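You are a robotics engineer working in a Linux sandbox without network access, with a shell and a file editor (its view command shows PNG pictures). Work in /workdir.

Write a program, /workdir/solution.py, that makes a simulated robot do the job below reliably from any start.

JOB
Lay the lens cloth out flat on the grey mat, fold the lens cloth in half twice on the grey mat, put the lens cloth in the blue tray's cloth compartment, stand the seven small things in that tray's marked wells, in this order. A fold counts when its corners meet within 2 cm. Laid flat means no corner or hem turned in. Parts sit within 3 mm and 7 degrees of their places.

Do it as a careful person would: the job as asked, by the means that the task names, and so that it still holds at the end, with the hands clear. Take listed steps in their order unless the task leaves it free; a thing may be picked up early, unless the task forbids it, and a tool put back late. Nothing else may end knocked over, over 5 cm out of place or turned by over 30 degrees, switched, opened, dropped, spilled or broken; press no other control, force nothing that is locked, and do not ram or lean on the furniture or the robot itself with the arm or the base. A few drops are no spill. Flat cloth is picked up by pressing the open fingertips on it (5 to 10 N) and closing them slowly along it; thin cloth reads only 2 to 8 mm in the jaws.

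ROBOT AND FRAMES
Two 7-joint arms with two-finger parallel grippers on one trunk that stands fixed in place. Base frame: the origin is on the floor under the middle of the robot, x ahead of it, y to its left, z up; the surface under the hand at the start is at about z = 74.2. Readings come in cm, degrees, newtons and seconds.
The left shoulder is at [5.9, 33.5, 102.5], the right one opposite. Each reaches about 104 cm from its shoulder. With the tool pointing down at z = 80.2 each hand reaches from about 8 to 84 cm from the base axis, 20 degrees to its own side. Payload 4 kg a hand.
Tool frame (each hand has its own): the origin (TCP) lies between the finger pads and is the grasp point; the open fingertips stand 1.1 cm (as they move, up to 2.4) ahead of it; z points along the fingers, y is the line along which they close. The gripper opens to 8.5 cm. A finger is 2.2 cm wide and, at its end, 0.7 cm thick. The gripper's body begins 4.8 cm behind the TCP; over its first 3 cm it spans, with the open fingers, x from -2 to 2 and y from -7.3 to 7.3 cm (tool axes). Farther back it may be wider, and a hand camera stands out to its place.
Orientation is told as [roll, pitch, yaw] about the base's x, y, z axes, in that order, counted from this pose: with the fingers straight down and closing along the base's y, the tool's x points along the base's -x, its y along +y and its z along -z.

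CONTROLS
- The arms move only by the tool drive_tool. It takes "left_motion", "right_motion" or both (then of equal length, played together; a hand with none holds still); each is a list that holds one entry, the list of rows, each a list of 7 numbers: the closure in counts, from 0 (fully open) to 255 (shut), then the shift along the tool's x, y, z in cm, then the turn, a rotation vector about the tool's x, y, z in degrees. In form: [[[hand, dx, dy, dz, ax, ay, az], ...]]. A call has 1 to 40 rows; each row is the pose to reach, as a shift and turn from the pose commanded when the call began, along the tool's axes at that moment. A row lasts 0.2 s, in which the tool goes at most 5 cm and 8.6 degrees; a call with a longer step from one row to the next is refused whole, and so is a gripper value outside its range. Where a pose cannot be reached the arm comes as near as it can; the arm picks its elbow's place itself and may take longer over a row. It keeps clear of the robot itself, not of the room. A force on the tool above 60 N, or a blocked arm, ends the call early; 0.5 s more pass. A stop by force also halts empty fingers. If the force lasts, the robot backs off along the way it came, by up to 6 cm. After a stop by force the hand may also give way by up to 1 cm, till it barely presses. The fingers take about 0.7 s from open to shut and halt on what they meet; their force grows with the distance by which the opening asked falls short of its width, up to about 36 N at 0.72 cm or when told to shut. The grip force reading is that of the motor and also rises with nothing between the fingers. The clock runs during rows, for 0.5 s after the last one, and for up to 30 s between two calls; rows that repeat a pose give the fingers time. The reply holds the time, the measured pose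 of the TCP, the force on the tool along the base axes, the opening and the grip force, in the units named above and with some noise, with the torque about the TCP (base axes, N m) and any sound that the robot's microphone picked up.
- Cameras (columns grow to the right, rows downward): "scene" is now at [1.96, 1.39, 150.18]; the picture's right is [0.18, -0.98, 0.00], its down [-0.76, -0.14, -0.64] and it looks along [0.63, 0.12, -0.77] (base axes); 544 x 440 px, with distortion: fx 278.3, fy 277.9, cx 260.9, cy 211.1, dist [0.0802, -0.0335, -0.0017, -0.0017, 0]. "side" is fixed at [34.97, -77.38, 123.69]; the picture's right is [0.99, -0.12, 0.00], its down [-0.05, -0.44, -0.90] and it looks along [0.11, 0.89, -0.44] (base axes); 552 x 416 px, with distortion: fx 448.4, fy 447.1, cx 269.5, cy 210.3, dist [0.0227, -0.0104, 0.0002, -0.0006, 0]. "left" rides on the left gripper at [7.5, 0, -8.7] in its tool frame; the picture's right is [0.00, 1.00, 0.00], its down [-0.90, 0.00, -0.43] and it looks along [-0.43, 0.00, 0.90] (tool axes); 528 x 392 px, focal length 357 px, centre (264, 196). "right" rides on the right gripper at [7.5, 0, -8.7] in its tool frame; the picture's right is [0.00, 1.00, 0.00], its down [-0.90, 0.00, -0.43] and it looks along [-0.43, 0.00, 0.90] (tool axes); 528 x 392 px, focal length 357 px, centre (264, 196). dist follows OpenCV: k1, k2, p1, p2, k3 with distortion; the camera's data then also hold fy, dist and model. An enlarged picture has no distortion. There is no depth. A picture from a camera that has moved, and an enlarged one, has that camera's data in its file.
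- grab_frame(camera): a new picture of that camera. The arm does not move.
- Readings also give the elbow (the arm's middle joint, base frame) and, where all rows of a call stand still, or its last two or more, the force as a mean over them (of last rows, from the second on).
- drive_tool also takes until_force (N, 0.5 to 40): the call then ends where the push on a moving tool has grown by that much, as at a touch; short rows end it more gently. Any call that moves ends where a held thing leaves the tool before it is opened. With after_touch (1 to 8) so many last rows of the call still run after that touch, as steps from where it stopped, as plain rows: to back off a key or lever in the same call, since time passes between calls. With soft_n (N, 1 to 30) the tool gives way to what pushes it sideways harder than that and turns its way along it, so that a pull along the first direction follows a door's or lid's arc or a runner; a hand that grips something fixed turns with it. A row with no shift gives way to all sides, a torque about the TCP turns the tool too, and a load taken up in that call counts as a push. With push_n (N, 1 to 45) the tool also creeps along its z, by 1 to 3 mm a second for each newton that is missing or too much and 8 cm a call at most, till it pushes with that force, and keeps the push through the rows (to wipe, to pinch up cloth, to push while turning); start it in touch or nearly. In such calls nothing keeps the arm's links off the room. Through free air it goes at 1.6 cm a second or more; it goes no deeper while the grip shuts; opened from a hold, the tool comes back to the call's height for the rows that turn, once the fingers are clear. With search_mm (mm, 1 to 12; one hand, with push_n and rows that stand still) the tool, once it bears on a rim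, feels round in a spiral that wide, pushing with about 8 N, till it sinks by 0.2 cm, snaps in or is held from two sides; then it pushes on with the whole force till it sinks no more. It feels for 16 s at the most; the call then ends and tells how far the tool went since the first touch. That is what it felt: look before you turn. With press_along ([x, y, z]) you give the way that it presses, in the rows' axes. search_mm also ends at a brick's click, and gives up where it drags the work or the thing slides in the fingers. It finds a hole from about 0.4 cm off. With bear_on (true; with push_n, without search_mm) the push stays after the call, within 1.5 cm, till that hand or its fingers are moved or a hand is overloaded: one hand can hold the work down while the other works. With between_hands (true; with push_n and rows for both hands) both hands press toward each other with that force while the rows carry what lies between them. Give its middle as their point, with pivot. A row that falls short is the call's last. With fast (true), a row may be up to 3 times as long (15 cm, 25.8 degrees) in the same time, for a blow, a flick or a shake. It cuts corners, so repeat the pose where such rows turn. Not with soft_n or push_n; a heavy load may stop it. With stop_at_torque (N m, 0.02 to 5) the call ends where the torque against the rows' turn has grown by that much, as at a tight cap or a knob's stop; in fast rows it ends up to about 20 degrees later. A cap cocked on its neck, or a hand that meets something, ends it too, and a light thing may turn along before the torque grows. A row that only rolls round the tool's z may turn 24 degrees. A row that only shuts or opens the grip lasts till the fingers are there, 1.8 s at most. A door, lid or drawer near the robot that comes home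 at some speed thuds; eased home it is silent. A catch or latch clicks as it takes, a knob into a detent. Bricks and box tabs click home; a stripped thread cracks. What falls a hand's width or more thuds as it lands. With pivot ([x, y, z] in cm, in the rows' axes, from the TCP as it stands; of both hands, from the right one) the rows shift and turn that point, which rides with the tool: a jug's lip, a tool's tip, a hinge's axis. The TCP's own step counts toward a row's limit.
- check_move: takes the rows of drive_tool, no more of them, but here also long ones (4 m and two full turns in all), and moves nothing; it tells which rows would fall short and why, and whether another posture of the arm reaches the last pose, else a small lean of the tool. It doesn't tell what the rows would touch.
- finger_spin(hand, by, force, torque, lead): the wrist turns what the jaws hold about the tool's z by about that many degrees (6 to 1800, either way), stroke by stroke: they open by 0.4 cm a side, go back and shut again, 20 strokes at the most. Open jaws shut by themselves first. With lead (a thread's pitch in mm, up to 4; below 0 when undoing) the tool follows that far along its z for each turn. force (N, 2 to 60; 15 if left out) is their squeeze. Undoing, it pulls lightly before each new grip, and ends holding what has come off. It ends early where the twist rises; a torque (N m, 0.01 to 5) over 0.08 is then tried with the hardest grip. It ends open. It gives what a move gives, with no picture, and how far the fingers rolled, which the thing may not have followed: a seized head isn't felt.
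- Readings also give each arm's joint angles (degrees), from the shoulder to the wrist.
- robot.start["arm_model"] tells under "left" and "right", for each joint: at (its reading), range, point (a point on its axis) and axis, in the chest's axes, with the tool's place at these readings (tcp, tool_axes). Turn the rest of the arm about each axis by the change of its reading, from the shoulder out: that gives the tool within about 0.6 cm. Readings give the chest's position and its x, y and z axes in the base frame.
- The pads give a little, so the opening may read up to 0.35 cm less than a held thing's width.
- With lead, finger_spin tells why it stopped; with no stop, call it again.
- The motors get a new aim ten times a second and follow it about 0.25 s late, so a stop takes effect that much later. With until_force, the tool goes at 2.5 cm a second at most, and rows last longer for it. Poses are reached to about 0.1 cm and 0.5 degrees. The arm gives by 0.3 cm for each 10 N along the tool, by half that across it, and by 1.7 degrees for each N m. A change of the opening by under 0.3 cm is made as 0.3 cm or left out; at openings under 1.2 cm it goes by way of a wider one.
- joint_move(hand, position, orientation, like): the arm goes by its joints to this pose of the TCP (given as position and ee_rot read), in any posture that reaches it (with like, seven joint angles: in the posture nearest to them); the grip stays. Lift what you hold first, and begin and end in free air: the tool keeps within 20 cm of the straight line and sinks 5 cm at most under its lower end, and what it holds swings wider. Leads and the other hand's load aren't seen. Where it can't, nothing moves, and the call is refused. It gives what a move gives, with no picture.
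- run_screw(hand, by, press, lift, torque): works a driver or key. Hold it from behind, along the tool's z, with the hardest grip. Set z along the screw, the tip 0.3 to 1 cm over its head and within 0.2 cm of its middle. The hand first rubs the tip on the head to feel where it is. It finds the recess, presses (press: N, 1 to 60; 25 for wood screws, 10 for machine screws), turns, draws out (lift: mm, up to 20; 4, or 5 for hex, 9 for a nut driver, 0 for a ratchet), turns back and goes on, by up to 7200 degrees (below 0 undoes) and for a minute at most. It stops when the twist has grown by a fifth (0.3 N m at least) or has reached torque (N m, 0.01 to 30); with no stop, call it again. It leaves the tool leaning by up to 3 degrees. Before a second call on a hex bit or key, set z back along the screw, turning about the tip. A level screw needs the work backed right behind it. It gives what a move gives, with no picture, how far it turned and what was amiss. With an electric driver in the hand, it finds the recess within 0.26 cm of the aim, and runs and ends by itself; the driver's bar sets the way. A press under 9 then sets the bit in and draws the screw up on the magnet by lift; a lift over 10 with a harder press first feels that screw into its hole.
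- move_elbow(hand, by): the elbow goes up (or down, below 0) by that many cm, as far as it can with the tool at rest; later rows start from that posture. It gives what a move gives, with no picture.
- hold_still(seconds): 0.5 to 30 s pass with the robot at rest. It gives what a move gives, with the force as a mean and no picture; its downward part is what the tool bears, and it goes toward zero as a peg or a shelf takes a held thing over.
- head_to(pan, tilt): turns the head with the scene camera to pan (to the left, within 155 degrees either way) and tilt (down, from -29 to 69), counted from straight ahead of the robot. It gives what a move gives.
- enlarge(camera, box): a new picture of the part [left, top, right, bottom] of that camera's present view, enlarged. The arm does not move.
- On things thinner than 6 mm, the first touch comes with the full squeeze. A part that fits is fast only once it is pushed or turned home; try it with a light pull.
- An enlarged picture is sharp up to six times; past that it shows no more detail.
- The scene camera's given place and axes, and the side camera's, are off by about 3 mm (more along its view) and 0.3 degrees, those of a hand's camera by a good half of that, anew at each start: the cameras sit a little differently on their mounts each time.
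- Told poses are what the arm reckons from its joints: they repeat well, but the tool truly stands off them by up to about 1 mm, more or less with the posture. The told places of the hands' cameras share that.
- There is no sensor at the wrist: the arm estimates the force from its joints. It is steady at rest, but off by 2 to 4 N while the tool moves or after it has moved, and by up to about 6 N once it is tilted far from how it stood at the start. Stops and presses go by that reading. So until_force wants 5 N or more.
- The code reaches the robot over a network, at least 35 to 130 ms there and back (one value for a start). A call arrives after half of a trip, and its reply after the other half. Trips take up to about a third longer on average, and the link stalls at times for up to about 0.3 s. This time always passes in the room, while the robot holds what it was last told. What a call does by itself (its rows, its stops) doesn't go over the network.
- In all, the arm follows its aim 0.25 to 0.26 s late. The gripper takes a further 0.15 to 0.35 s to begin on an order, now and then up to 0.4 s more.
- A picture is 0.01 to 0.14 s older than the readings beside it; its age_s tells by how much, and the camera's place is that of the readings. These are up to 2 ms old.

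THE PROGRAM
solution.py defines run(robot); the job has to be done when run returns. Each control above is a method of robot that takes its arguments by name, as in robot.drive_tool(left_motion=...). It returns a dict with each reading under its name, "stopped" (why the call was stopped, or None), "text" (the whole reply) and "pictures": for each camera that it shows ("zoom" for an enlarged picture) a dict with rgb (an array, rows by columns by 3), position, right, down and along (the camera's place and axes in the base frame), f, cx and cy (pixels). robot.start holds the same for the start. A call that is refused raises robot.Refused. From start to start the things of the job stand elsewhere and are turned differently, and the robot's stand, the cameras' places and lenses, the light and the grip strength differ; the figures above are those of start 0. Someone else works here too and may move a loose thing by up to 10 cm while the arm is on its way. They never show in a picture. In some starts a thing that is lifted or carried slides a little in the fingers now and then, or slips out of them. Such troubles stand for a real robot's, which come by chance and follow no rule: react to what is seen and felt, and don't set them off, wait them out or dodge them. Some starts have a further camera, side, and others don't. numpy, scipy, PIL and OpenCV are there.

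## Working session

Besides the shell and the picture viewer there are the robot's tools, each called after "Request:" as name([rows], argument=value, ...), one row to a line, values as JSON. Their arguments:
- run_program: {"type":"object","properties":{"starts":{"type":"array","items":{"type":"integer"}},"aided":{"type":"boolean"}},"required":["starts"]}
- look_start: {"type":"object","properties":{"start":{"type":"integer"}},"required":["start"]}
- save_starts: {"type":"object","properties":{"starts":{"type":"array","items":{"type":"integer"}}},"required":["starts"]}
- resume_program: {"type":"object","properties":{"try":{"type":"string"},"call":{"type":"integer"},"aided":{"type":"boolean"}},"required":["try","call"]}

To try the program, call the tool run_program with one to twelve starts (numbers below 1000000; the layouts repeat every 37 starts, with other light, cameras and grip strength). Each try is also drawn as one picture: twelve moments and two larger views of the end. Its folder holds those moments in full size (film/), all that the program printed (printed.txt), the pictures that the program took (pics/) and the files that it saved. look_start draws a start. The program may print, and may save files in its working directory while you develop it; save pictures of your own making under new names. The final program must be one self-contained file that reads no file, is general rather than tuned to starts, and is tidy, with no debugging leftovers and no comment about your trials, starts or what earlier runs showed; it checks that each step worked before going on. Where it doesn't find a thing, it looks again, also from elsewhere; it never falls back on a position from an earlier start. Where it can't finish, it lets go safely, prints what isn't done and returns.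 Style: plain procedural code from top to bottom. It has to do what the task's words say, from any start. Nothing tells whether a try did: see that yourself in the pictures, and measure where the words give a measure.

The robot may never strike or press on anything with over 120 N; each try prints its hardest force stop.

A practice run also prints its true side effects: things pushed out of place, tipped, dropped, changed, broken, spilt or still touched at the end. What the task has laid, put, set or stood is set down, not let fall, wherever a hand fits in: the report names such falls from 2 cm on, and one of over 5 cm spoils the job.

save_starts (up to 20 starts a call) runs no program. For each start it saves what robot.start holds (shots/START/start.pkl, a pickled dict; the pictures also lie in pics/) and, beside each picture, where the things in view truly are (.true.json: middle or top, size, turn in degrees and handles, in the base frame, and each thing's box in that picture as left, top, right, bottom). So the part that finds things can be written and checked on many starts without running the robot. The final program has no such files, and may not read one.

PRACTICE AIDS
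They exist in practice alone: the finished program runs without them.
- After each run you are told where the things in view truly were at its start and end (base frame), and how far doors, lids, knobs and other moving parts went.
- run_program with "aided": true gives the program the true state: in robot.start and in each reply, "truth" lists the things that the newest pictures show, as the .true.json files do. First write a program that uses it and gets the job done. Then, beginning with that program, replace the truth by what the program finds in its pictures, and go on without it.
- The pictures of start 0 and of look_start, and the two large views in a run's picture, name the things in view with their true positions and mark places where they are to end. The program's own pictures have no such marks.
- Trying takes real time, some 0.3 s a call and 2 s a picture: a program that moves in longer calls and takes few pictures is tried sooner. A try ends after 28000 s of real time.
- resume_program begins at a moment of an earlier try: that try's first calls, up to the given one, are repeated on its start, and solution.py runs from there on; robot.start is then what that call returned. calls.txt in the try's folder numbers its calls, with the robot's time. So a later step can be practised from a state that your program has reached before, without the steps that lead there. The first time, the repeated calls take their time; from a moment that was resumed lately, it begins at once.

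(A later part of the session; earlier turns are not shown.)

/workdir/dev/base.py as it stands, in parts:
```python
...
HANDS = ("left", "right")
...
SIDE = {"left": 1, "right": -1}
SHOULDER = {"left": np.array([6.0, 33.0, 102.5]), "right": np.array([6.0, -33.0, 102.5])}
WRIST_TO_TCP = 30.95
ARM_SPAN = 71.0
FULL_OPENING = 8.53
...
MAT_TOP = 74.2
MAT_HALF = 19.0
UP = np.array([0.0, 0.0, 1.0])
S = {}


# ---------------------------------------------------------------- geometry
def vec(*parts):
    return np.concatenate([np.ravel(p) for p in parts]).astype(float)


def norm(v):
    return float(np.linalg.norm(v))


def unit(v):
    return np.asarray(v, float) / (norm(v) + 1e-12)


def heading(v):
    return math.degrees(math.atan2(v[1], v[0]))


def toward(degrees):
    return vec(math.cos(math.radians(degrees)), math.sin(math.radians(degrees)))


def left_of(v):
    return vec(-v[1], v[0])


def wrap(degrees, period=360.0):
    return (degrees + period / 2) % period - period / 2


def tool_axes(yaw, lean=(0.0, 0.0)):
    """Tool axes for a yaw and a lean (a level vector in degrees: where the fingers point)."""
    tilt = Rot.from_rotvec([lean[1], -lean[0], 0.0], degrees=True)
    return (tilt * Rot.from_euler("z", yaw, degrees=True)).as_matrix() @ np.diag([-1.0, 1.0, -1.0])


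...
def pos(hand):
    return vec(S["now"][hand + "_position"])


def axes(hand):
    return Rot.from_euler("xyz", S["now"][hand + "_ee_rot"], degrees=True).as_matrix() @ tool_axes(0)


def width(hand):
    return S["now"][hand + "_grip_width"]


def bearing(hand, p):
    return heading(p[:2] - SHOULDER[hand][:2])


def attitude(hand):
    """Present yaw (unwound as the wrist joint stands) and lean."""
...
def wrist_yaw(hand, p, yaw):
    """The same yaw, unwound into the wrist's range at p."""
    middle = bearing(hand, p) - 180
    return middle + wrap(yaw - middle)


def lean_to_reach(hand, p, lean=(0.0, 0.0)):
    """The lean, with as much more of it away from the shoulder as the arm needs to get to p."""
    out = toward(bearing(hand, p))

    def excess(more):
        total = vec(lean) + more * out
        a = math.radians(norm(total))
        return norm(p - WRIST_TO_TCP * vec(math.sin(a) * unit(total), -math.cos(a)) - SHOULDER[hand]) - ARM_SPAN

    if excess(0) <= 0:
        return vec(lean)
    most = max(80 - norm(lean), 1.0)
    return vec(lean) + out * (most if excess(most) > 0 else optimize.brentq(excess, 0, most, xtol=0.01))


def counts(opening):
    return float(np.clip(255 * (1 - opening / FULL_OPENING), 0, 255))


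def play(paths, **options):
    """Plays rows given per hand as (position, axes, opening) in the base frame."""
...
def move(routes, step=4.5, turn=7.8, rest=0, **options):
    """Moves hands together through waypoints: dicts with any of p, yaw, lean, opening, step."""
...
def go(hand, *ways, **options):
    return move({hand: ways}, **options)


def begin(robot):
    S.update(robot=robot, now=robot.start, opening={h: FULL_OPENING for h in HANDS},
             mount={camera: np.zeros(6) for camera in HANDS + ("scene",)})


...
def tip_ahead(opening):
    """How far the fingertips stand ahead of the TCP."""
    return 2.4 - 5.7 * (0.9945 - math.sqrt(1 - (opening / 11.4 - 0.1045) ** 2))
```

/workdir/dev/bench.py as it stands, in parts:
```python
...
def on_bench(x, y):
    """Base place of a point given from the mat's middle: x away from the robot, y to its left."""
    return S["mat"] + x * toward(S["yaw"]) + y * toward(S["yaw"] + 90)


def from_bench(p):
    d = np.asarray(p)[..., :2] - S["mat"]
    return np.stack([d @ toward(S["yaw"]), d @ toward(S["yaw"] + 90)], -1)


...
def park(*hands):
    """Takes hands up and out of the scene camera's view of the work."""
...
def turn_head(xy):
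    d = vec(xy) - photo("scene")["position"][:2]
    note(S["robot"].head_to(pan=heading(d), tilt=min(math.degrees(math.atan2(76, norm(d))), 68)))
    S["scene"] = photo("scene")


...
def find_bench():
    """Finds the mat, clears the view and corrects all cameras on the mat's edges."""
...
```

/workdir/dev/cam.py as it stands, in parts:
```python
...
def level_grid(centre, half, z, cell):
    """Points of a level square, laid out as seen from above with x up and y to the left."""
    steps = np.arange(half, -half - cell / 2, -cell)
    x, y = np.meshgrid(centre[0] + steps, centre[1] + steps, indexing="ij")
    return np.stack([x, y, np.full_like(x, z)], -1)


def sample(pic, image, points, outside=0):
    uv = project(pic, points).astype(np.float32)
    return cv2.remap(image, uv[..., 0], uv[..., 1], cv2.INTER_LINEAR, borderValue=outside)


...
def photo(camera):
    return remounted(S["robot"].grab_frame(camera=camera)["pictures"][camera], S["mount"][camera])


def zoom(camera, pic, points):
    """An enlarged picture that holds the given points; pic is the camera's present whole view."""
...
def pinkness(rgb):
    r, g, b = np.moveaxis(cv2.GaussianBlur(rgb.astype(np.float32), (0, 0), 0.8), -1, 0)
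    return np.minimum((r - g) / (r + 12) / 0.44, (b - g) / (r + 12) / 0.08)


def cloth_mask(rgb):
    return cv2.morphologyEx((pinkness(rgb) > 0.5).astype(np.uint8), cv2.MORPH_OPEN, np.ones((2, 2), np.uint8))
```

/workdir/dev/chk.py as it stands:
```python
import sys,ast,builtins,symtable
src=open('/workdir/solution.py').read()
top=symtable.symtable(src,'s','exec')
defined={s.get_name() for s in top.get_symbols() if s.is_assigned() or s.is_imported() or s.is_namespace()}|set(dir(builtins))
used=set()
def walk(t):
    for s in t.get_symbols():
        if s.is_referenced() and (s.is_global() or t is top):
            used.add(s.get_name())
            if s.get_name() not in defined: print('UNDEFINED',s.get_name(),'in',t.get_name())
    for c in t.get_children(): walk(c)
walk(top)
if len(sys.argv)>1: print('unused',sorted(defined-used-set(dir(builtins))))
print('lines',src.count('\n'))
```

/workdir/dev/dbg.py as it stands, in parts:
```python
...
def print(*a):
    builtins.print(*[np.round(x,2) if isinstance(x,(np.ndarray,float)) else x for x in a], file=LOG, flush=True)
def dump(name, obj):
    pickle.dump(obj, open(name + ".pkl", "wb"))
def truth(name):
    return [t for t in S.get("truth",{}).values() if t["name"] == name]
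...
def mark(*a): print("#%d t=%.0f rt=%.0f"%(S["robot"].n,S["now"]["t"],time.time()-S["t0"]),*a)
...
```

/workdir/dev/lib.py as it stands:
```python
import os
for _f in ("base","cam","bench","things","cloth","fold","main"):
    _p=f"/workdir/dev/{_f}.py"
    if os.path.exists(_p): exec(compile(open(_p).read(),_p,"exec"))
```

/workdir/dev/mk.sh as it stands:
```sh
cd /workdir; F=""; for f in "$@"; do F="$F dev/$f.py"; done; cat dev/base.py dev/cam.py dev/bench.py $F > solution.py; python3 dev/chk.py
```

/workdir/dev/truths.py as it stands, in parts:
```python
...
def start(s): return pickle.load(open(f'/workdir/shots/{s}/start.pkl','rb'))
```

View /tmp/a.png

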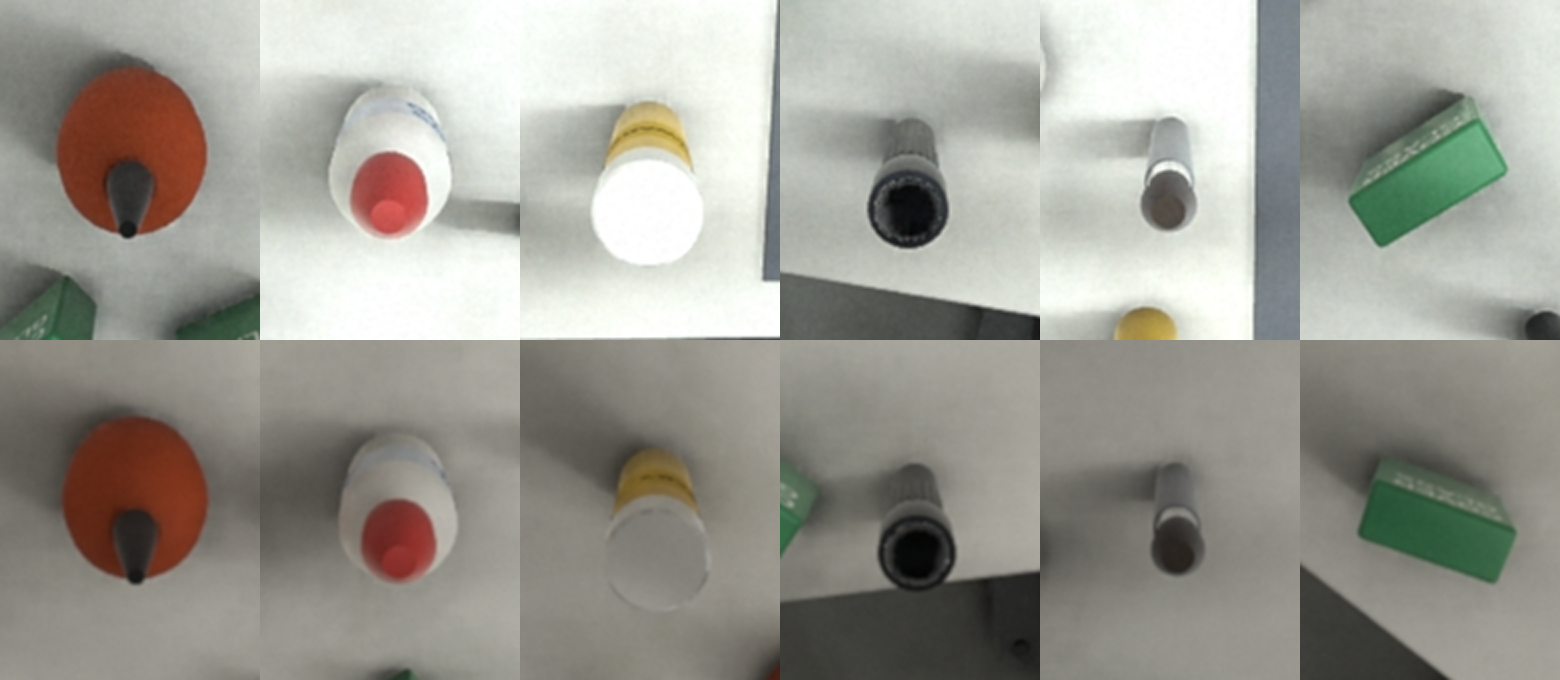

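```bash
cd /workdir; python3 - <<'E'
s=open('dev/base.py').read()
a=s.index('def lean_to_reach'); b=s.index('def counts')
new='''def overreach(hand, p, lean):
    """By how much the wrist would be too far from the shoulder (above 0) or too near it (below 0)."""
    a = math.radians(norm(lean))
    span = norm(p - WRIST_TO_TCP * vec(math.sin(a) * unit(lean), -math.cos(a)) - SHOULDER[hand])
    return span - np.clip(span, *ARM_SPAN)


def lean_to_reach(hand, p, lean=(0.0, 0.0)):
    """The lean, with as much more of it to or from the shoulder as the arm needs to get to p."""
    lean = vec(lean)
    sign = np.sign(overreach(hand, p, lean))
    if not sign:
        return lean
    out, least, most = sign * toward(bearing(hand, p)), 0.0, max(80 - norm(lean), 1.0)
    for _ in range(11):
        more = (least + most) / 2
        least, most = (more, most) if sign * overreach(hand, p, lean + more * out) > 0 else (least, more)
    return lean + most * out


'''
s=s[:a]+new+s[b:]
s=s.replace("ARM_SPAN = 71.0","ARM_SPAN = (25.0, 71.0)\nWRIST_SWING = 160.0")
s=s.replace('''def overreach(''','''def swing(hand, p, yaw):
    """How far the wrist is turned from the middle of its range."""
    return yaw - bearing(hand, p) + 180


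def overreach(''')
s+='''

def gripper_gap(p, R, opening, balls):
    """The least gap between the gripper at a pose and balls given as rows of x, y, z, radius."""
    if not len(balls):
        return 99.0
    half = opening / 2
    boxes = np.array([[-1.1, 1.1, half + 0.8, -2.0, 2.4], [-1.9, 1.9, min(half + 3.2, 7.3), -4.8, -1.5],
                      [-2.0, 2.0, 7.3, -7.8, -4.8], [-4.5, 4.5, 4.5, -35.0, -7.8], [0.0, 9.2, 2.5, -11.0, -7.0]])
    x, y, z = ((balls[:, :3] - p) @ R).T[:, :, None]
    outside = np.maximum([np.maximum(boxes[:, 0] - x, x - boxes[:, 1]), abs(y) - boxes[:, 2],
                          np.maximum(boxes[:, 3] - z, z - boxes[:, 4])], 0)
    return float((np.linalg.norm(outside, axis=0) - balls[:, 3:]).min())
'''
open('dev/base.py','w').write(s)
E
cat > dev/cloth.py <<'E'


# ---------------------------------------------------------------- the cloth: seeing it

def see_cloth():
    """The cloth from above: a mask, its points, its outline and its share of the open size; None if unseen."""
    park()
    for aim in ((0, 8), (0, 40), (0, -30), (0, 8)):
        S["scene"] = photo("scene")
        grid = level_grid(on_bench(5, 0), 65, MAT_TOP, 0.5)
        mask = largest(sample(S["scene"], pinkness(S["scene"]["rgb"]), grid) > 0.5)
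        if mask.sum() > 200:
            break
        turn_head(on_bench(*aim))
    else:
        return None
    low, high = grid[mask].min(0), grid[mask].max(0)
    grid = level_grid((low + high) / 2, max(high - low) / 2 + 4, MAT_TOP + 0.2, CELL)
    pic = zoom("scene", S["scene"], [vec(x, y, MAT_TOP) for x in (low[0] - 3, high[0] + 3)
                                     for y in (low[1] - 3, high[1] + 3)])
    mask = ndimage.binary_fill_holes(largest(sample(pic, pinkness(pic["rgb"]), grid) > 0.5))
    edge = max(cv2.findContours(mask.astype(np.uint8), cv2.RETR_EXTERNAL, cv2.CHAIN_APPROX_NONE)[0], key=len)[:, 0]
    points = grid[mask][:, :2]
    return dict(pic=pic, mask=mask, grid=grid, points=points, outline=grid[edge[:, 1], edge[:, 0], :2],
                middle=points.mean(0), share=len(points) * CELL ** 2 / CLOTH_SIDE ** 2)


def cloth_tips(cloth):
    """Tips of the outline: their place, the direction into the cloth and their angle."""
    outline, points, tips = cloth["outline"], cloth["points"], []
    near = [points[np.linalg.norm(points - p, axis=1) < 4.5] for p in outline]
    angles = np.array([len(n) for n in near]) * CELL ** 2 / (math.pi * 4.5 ** 2) * 360
    for k in np.argsort(angles):
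        if angles[k] < 140 and all(norm(outline[k] - t["p"]) > 6 for t in tips):
            tips.append(dict(p=outline[k], inward=unit(near[k].mean(0) - outline[k]), angle=angles[k]))
    return tips


def frame_round(cloth):
    """The corners of the least rectangle round the cloth, keyed by their signs along the bench's x and y."""
    corners = cv2.boxPoints(cv2.minAreaRect(cloth["outline"].astype(np.float32))).astype(float)
    local = from_bench(corners)
    local -= local.mean(0)
    first = np.argmax(local.sum(1))
    order = np.argsort([(heading(q) - heading(local[first]) + 1) % 360 for q in local])
    return dict(zip(((1, 1), (-1, 1), (-1, -1), (1, -1)), corners[order]))


def corner_gaps(cloth):
    return {k: np.linalg.norm(cloth["outline"] - c, axis=1).min() for k, c in frame_round(cloth).items()}


def frame_size(cloth):
    c = frame_round(cloth)
    return vec(norm(c[1, 1] - c[-1, 1]), norm(c[1, 1] - c[1, -1]))


def is_flat(cloth):
    return cloth["share"] > 0.955 and min(frame_size(cloth)) > 29.2 and max(corner_gaps(cloth).values()) < 1.3


# ---------------------------------------------------------------- the cloth: handling it

def press_height(opening, lean):
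    """The TCP's height when the fingertips rest on the cloth."""
    a = math.radians(norm(lean))
    return MAT_TOP + 0.13 + tip_ahead(opening) * math.cos(a) + 1.0 * math.sin(a)


def plan_pinch(hand, xy, closing, partner=None, turn=0.0):
    """A pose to pinch at xy, closing as near to the given heading as reach and the things about allow."""
    p, plans = vec(xy, 76.5), []
    for off in (0, 15, -15, 30, -30, 45, -45, 60, -60, 75, -75, 90):
        for flip in (0, 180):
            yaw = wrist_yaw(hand, p, closing + off - 90 + flip)
            leans = [a * toward(yaw) for a in sorted(range(-40, 41, 2), key=abs)]
            lean = next((a for a in leans if not overreach(hand, p + 2 * UP, a)), None)
            if lean is None or abs(swing(hand, p, yaw)) > WRIST_SWING:
                continue
            cost = abs(off) + 1.5 * norm(lean) + max(abs(swing(hand, p, yaw + turn)) - 135, 0)
            cost += 200 * max(1 - gripper_gap(p, tool_axes(yaw, lean), PINCH_OPENING, obstacles()), 0)
            if partner is not None and toward(yaw) @ unit(partner - xy) < -0.3:
                cost += 30 + 10 * max(27 - norm(partner - xy), 0)
            plans.append(dict(xy=xy, yaw=yaw, lean=lean, cost=cost))
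    return min(plans, key=lambda plan: plan["cost"], default=dict(cost=1e4))


def hover(plans, opening):
    """Brings the hands from above to just over their planned places."""
    move({h: [dict(p=vec(pos(h)[:2], max(pos(h)[2], 92))),
              dict(p=vec(plan["xy"], 92), yaw=plan["yaw"], lean=plan["lean"], opening=opening)]
          for h, plan in plans.items()})
    move({h: [dict(p=vec(plan["xy"], 78.5), lean=plan["lean"])] for h, plan in plans.items()}, rest=1)


def pinch(plans, opening=PINCH_OPENING):
    """Presses the open fingertips on the cloth, shuts them and lifts a little; tells which hands hold it."""
    hover(plans, opening)
    move({h: [dict(p=vec(plan["xy"], press_height(opening, plan["lean"]) + 0.1), step=1)] for h, plan in plans.items()})
    play({h: [(pos(h), axes(h), g) for g in (opening,) * 4 + (0,)] for h in plans}, push_n=8)
    move({h: [dict(p=pos(h) + 3 * UP, step=1.5)] for h in plans}, rest=2)
    return holding(plans)


def holding(hands):
    return [h for h in hands if width(h) > 0.06]


def let_go(hands):
    """Lowers the hands to the mat, opens them and lifts them clear."""
    move({h: [dict(p=vec(pos(h)[:2], 77.5), step=2)] for h in hands})
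    move({h: [dict(opening=4)] for h in hands}, rest=3)
    move({h: [dict(p=pos(h) + 10 * UP, step=3)] for h in hands})


def lay(hands, way, end, depth, span=0.0, side=0.0):
    """Lays the hanging cloth down along the bench's x (way: 1 or -1), so that the hands finish at x = end."""
    path = ((0.85, 0.84), (0.53, 0.59), (0.22, 0.27), (0.08, 0.04), (0.0, 0.0))
    routes = {}
    for h in hands:
        routes[h] = []
        for back, high in path:
            p = vec(on_bench(end - way * back * depth, side + SIDE[h] * span / 2), 77.5 + high * depth)
            routes[h].append(dict(p=p, step=2.2, lean=(0, 0), yaw=easy_yaw(h, p, attitude(h)[0])))
    move(routes)
    let_go(hands)


def easy_yaw(hand, p, yaw):
    """The nearest yaw that the wrist can keep at p."""
    turned = swing(hand, p, yaw)
    return yaw - turned + np.clip(turned, -WRIST_SWING, WRIST_SWING)


def lay_with_one(hand):
    """Lifts the cloth right off the bench with one hand and draws it out over the mat."""
    here = from_bench(pos(hand))
    stops = [vec(on_bench(here[0] + 3, here[1] - 3 * np.sign(here[1])), 88),
             vec(on_bench(max(here[0], -10), 0), 102), vec(on_bench(-16, 0), 118)]
    go(hand, *[dict(p=p, step=3, lean=(0, 0), yaw=easy_yaw(hand, p, attitude(hand)[0])) for p in stops], rest=3)
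    lay([hand], 1, 21, 39)


def lay_with_two(plans, turn, way, end):
    """Lifts the cloth by two pinches, swings them level with the bench's edge, stretches it and lays it down."""
    first = {h: pos(h) for h in HANDS}
    middle, line = (first["left"] + first["right"]) / 2, (first["left"] - first["right"])[:2]
    span, target = norm(line) - 1, vec(on_bench(end - way * 30, 0), 107.5)
    routes = {h: [] for h in HANDS}
    for t in np.linspace(0, 1, 6):
        centre = vec(middle[:2] + t * (target - middle)[:2], 95 + min(2 * t, 1) * (target[2] - 95))
        for h in HANDS:
            p = centre + vec(SIDE[h] * span / 2 * toward(heading(line) + t * turn), 0)
            routes[h].append(dict(p=p, step=3, lean=(0, 0), yaw=easy_yaw(h, p, plans[h]["yaw"] + t * turn)))
    move(routes, rest=3)
    if len(holding(HANDS)) == 2:
        wide = min(span + 12, 39)
        move({h: [dict(p=target + vec(SIDE[h] * wide / 2 * toward(S["yaw"] + 90), 0), step=0.5)] for h in HANDS},
             until_force=5)
        span = norm(pos("left") - pos("right")) - 0.8
    lay(HANDS, way, end, 28.5, span, -max(span - 30, 0) / 2)
    return span


def drag(corners, shifts):
    """Presses shut fingertips on the cloth and draws it along the mat."""
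    for pair in (HANDS, HANDS[::-1]):
        plans = {h: plan_press(h, corners[k], corners[1 - k]) for k, h in enumerate(pair)}
        if (corners[0] - corners[1]) @ toward(hand_line()) * SIDE[pair[0]] > 0:
            break
    hover(plans, 0)
    for h in pair:
        go(h, dict(p=pos(h) - 4 * UP, step=0.5), until_force=5)
    move({h: [dict(p=pos(h) - 0.1 * UP), dict(p=pos(h) + vec(shifts[k], -0.1), step=1)] for k, h in enumerate(pair)})
    move({h: [dict(p=pos(h) + 10 * UP)] for h in pair})


def hand_line():
    """The heading along which the left hand best stands from the right one over the mat."""
    return heading(S["mat"]) + 90


def plan_press(hand, xy, partner):
    p = vec(xy, 76.7)
    yaws = [wrist_yaw(hand, p, heading(partner - xy) + off) for off in range(-90, 91, 30)]

    def cost(yaw):
        gap = gripper_gap(p, tool_axes(yaw, lean_to_reach(hand, p)), 0, obstacles())
        return abs(wrap(yaw - heading(partner - xy))) + 200 * max(1 - gap, 0) + 9 * max(abs(swing(hand, p, yaw)) - 140, 0)

    return dict(xy=xy, yaw=min(yaws, key=cost), lean=vec(0, 0))


def drag_side(cloth, side, shift):
    """Draws the cloth by the two corners of one side (signs along the bench's x and y) by shift(corner)."""
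    frame = frame_round(cloth)
    middle = np.mean(list(frame.values()), axis=0)
    keys = [k for k in frame if np.dot(k, side) > 0]
    spots = [frame[k] + 3 * unit(middle - frame[k]) for k in keys]
    drag(spots, [shift(k) + 0.3 * unit(spots[i] - spots[1 - i]) for i, k in enumerate(keys)])


# ---------------------------------------------------------------- the cloth: laying it out flat

def plan_two(cloth, trailing, attempt):
    """The best two tips to take: the ends of a hem if one shows, else two that lie far apart."""
    tips, options = cloth_tips(cloth), []
    for a in tips:
        for b in tips:
            line = a["p"] - b["p"]
            length = norm(line)
            if length < 24 or unit(line) @ toward(hand_line()) < -0.25:
                continue
            body = left_of(unit(line)) * np.sign((cloth["middle"] - a["p"]) @ left_of(line))
            bulge = -((cloth["outline"] - a["p"]) @ body).min()
            hem = bulge < 2.5 and length < 32
            whole = hem and bulge < 1.5 and length > 28 and all(70 < t["angle"] < 112 for t in (a, b))
            turn = wrap(S["yaw"] + 90 - heading(line))
            plans = {}
            for h, tip, other in (("left", a, b), ("right", b, a)):
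                xy = tip["p"] + (3.0, 3.6, 2.6)[attempt % 3] * tip["inward"]
                closing = heading(body) + (0 if hem else 45) + (0, 0, 90)[attempt % 3]
                plans[h] = plan_pinch(h, xy, closing, other["p"], turn)
            way = 1 if not whole or toward(heading(body) + turn) @ toward(S["yaw"]) < 0 else -1
            cost = sum(plan["cost"] for plan in plans.values()) / 6 + abs(turn) / 20
            cost += 3 * abs(length - 30) - 60 - 25 * whole if hem else -length
            cost += (a["angle"] + b["angle"]) / 20 - 1.5 * ((a["p"] + b["p"]) / 2 - cloth["middle"]) @ trailing
            cost += 100 * any(from_bench(plan.get("xy", a["p"]))[0] < -21 for plan in plans.values())
            options.append(dict(plans=plans, turn=turn, way=way, whole=whole, cost=cost))
    best = min(options, key=lambda option: option["cost"], default=None)
    return best if best and best["cost"] < 30 else None


def plan_one(cloth, pull, attempt):
    """A hand and a pinch near the end of the cloth that lies farthest along pull."""
    options = []
    for tip in cloth_tips(cloth):
        for inset in (3.2, 4.5):
            xy = tip["p"] + (inset + attempt % 3 * 0.6) * tip["inward"]
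            for h in S["hands"]:
                plan = plan_pinch(h, xy, heading(tip["inward"]) + (45, -45, 90)[attempt % 3])
                cost = plan["cost"] / 8 + inset - (tip["p"] - cloth["middle"]) @ pull + tip["angle"] / 20
                options.append((cost + norm(xy - SHOULDER[h][:2]) / 10 + 50 * (from_bench(xy)[0] < -21), h, plan))
    return min(options, key=lambda option: option[0])[1:]


def lay_flat():
    """Works the cloth open until it lies flat and square on the mat; gives its last view, or None."""
    trailing, misses, pulls = vec(0, 0), 0, 0
    for _ in range(24):
        cloth = see_cloth()
        if cloth is None:
            return None
        frame = frame_round(cloth)
        if is_flat(cloth):
            local = {k: from_bench(c) for k, c in frame.items()}
            off = np.mean(list(local.values()), axis=0)
            if max(abs(c).max() for c in local.values()) < MAT_HALF - 1.2:
                return cloth
            side = -np.sign(off) * (abs(off) == abs(off).max())
            drag_side(cloth, side, lambda k: on_bench(*np.multiply(k, 15)) - frame[k] + 0.5 * (on_bench(*side) - S["mat"]))
            continue
        if pulls and cloth["share"] > 0.7:
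            pulls -= 1
            side = (round(trailing @ toward(S["yaw"])), 0)
            drag_side(cloth, side, lambda k: 7 * trailing)
            continue
        pulls = 0
        on_mat = abs(from_bench(cloth["middle"])[1]) < 15
        two = plan_two(cloth, trailing, misses) if on_mat else None
        if two:
            held = pinch(two["plans"])
            if len(held) < 2:
                misses += 1
                let_go(HANDS)
                continue
            end = (13 if two["way"] > 0 else -18) if two["whole"] else 14
            lay_with_two(two["plans"], two["turn"], two["way"], end)
            trailing, pulls = -two["way"] * toward(S["yaw"]), int(two["whole"])
        else:
            hand, plan = plan_one(cloth, trailing if on_mat else unit(S["mat"] - cloth["middle"]), misses)
            if not pinch({hand: plan}):
                misses += 1
                let_go([hand])
                continue
            lay_with_one(hand)
            trailing = -toward(S["yaw"])
        misses = 0
    return None
E
python3 - <<'E'
s=open('/workdir/dev/base.py').read()
s=s.replace("MAT_HALF = 19.0\n","MAT_HALF = 19.0\nCLOTH_SIDE = 30.0\nCELL = 0.2\nPINCH_OPENING = 5.5\n")
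open('/workdir/dev/base.py','w').write(s)
s=open('/workdir/dev/cam.py').read()
a=s.index('def cloth_mask')
s=s[:a]+'''def largest(mask):
    """The largest connected part of a mask, without its specks."""
    labels, count = ndimage.label(ndimage.binary_opening(mask, np.ones((2, 2))))
    return labels == 1 + np.argmax(np.bincount(labels.ravel(), minlength=2)[1:])
'''
open('/workdir/dev/cam.py','w').write(s)
E
cat > dev/dcloth.py <<'E'
def wrapf(name, after):
    f=globals()[name]
    def g(*a,**k):
        r=f(*a,**k); after(r,*a,**k); return r
    globals()[name]=g
def _seen(c):
    if c is None: mark("no cloth"); return
    t=truth("lens cloth"); S["k"]=S.get("k",0)+1; S["last"]=c
    mark("see",S["k"],"share",c["share"],"size",frame_size(c),"gaps",vec(list(corner_gaps(c).values())),*((t[0]["lies_open"],np.round(from_bench(corners()),1).tolist()) if t else ()))
    g=level_grid(on_bench(0,3),33,MAT_TOP,0.2); S["im"]=sample(c["pic"],c["pic"]["rgb"],g)
    if t:
        for q in corners(): cv2.circle(S["im"],px(q),3,(0,255,0),1)
    cv2.putText(S["im"],"%d #%d %.2f"%(S["k"],S["robot"].n,c["share"]),(3,14),0,0.5,(255,255,0),1); save()
    dump("c%02d"%S["k"],({k:v for k,v in c.items()},S["mat"],S["yaw"]))
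def px(q): return tuple(int(v) for v in ((on_bench(0,3)+33-q)/0.2)[::-1])
def save(): cv2.imwrite("v%02d.png"%S["k"],S["im"][...,::-1])
wrapf("see_cloth",_seen)
def _pinched(r,plans,*a,**k):
    for h,p in plans.items():
        d=toward(p["yaw"]+90)*2.7; cv2.line(S["im"],px(p["xy"]-d),px(p["xy"]+d),(0,255,255) if h=="left" else (255,255,0),2 if h in r else 1)
        print("   pinch",h,from_bench(p["xy"]),round(p["yaw"]),p["lean"],"cost",round(p.get("cost",0)),"w",width(h),"err",norm(pos(h)[:2]-p["xy"]))
    save()
wrapf("pinch",_pinched)
wrapf("lay_with_two",lambda r,p,*a:print("   two: span",r,*a))
wrapf("drag",lambda r,c,s:print("   drag",from_bench(np.array(c)).round(1).tolist(),np.round(s,1).tolist()))
_lay=lay
def lay(hands,*a):
    print("   lay",[width(h) for h in hands]); _lay(hands,*a)
E
cat > dev/tobs.py <<'E'
def obstacles():
    b=[]
    for t in S["truth"].values():
        if "foot_top_z" in t and t["size"][0]<5:
            r=t["size"][0]/2
            for z in np.arange(74+r,t["foot_top_z"][1]-r+0.6,1.0): b.append([*t["centre"][:2],z,r])
    return np.array(b)
E
cat > dev/s2.py <<'E'
def run(robot):
    begin(robot)
    if not find_bench(): return
    mark("bench")
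    if "side" in robot.start["pictures"] and norm(S["mat"]-vec(51.5,9.5))<1:
        S["mount"]["side"]=np.zeros(6); pic=photo("side"); Z={}
        for t in list(S["truth"].values()):
            if "foot_top_z" in t and t["size"][0]<5:
                Z[t["name"]]=(t,zoom("side",pic,[vec(t["centre"])+6*UP,vec(t["centre"])-6*UP]))
        dump("Z",Z)
    r=lay_flat(); mark("flat",r is not None)
E
cat > dev/vs.py <<'E'
import sys,glob,numpy as np,cv2
run=sys.argv[1]; w=int(sys.argv[2]) if len(sys.argv)>2 else 170; sl=sys.argv[3] if len(sys.argv)>3 else ':9'; pat=sys.argv[4] if len(sys.argv)>4 else 'v*.png'
rows=[]
for d in sorted(sum([glob.glob(f'/workdir/runs/{r}*' if '_' not in r else f'/workdir/runs/{r}') for r in run.split(',')],[])):
    fs=eval('sorted(glob.glob(d+"/"+pat))['+sl+']')
    ims=[cv2.resize(cv2.imread(f),(w,w),interpolation=cv2.INTER_AREA) for f in fs]
    if ims: cv2.putText(ims[0],d.split('start')[1],(3,w-5),0,0.6,(255,255,0),2); rows.append(ims)
n=max(map(len,rows))
if len(rows)==1 and n>5:
    r=rows[0]; n=1600//w; rows=[r[i:i+n] for i in range(0,len(r),n)]
cv2.imwrite('/tmp/a.png',np.vstack([np.hstack(r+[np.zeros((w,w,3),np.uint8)]*(n-len(r))) for r in rows]))
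E
sh dev/mk.sh cloth dbg dcloth tobs s2; python3 - <<'E'
import sys,pickle,time; sys.path.insert(0,'/workdir/dev')
import lib
from lib import *
exec(open('/workdir/dev/tobs.py').read(),lib.__dict__)
for s in (0,6,13,22):
    D=pickle.load(open(f'/workdir/runs/025_start{s}/D.pkl','rb')); S.update(mat=D['mat'],yaw=D['yaw'],truth=D['truth'],hands=list(HANDS))
    lib.park=lambda:None; lib.photo=lambda c:D['scene']; lib.zoom=lambda *a:D['zthings'] if 0 else D['scene']
    t=time.time(); c=see_cloth(); print(c['share'],[(from_bench(x['p']).round(),round(x['angle'])) for x in cloth_tips(c)],plan_one(c,unit(S['mat']-c['middle']),0),plan_two(c,vec(0,0),0) is None,time.time()-t)
E
```

```text
lines 817
0.1842666666666667 [(array([16., 38.]), 93), (array([ 8., 23.]), 103), (array([19., 17.]), 104), (array([ 9., 36.]), 137)] ('left', {'xy': array([62.65065655, 33.35722596]), 'yaw': -206.09128210043718, 'lean': array([-0.,  0.]), 'cost': 0.0}) True 0.28648829460144043
0.16040000000000004 [(array([21., 22.]), 101), (array([ 6., 40.]), 105)] ('left', {'xy': array([79.37322792,  7.77794019]), 'yaw': -242.69180471930406, 'lean': array([  9.17553306, -17.77103242]), 'cost': 30.0}) True 0.1873950958251953
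0.15253333333333335 [(array([ 5., 15.]), 90), (array([ 9., 37.]), 102), (array([ 7., 22.]), 112), (array([-1., 16.]), 114), (array([-0., 22.]), 135)] ('right', {'xy': array([54.43201956, -8.23925491]), 'yaw': -263.16831239767146, 'lean': array([-0.,  0.]), 'cost': 0.0}) True 0.21102118492126465
0.1764444444444445 [(array([18., 25.]), 93), (array([13., 46.]), 105), (array([12., 23.]), 119), (array([ 6., 31.]), 123)] ('left', {'xy': array([54.25735502, 15.39392258]), 'yaw': -157.4565064679745, 'lean': array([-0., -0.]), 'cost': 0.0}) True 0.2308664321899414
```

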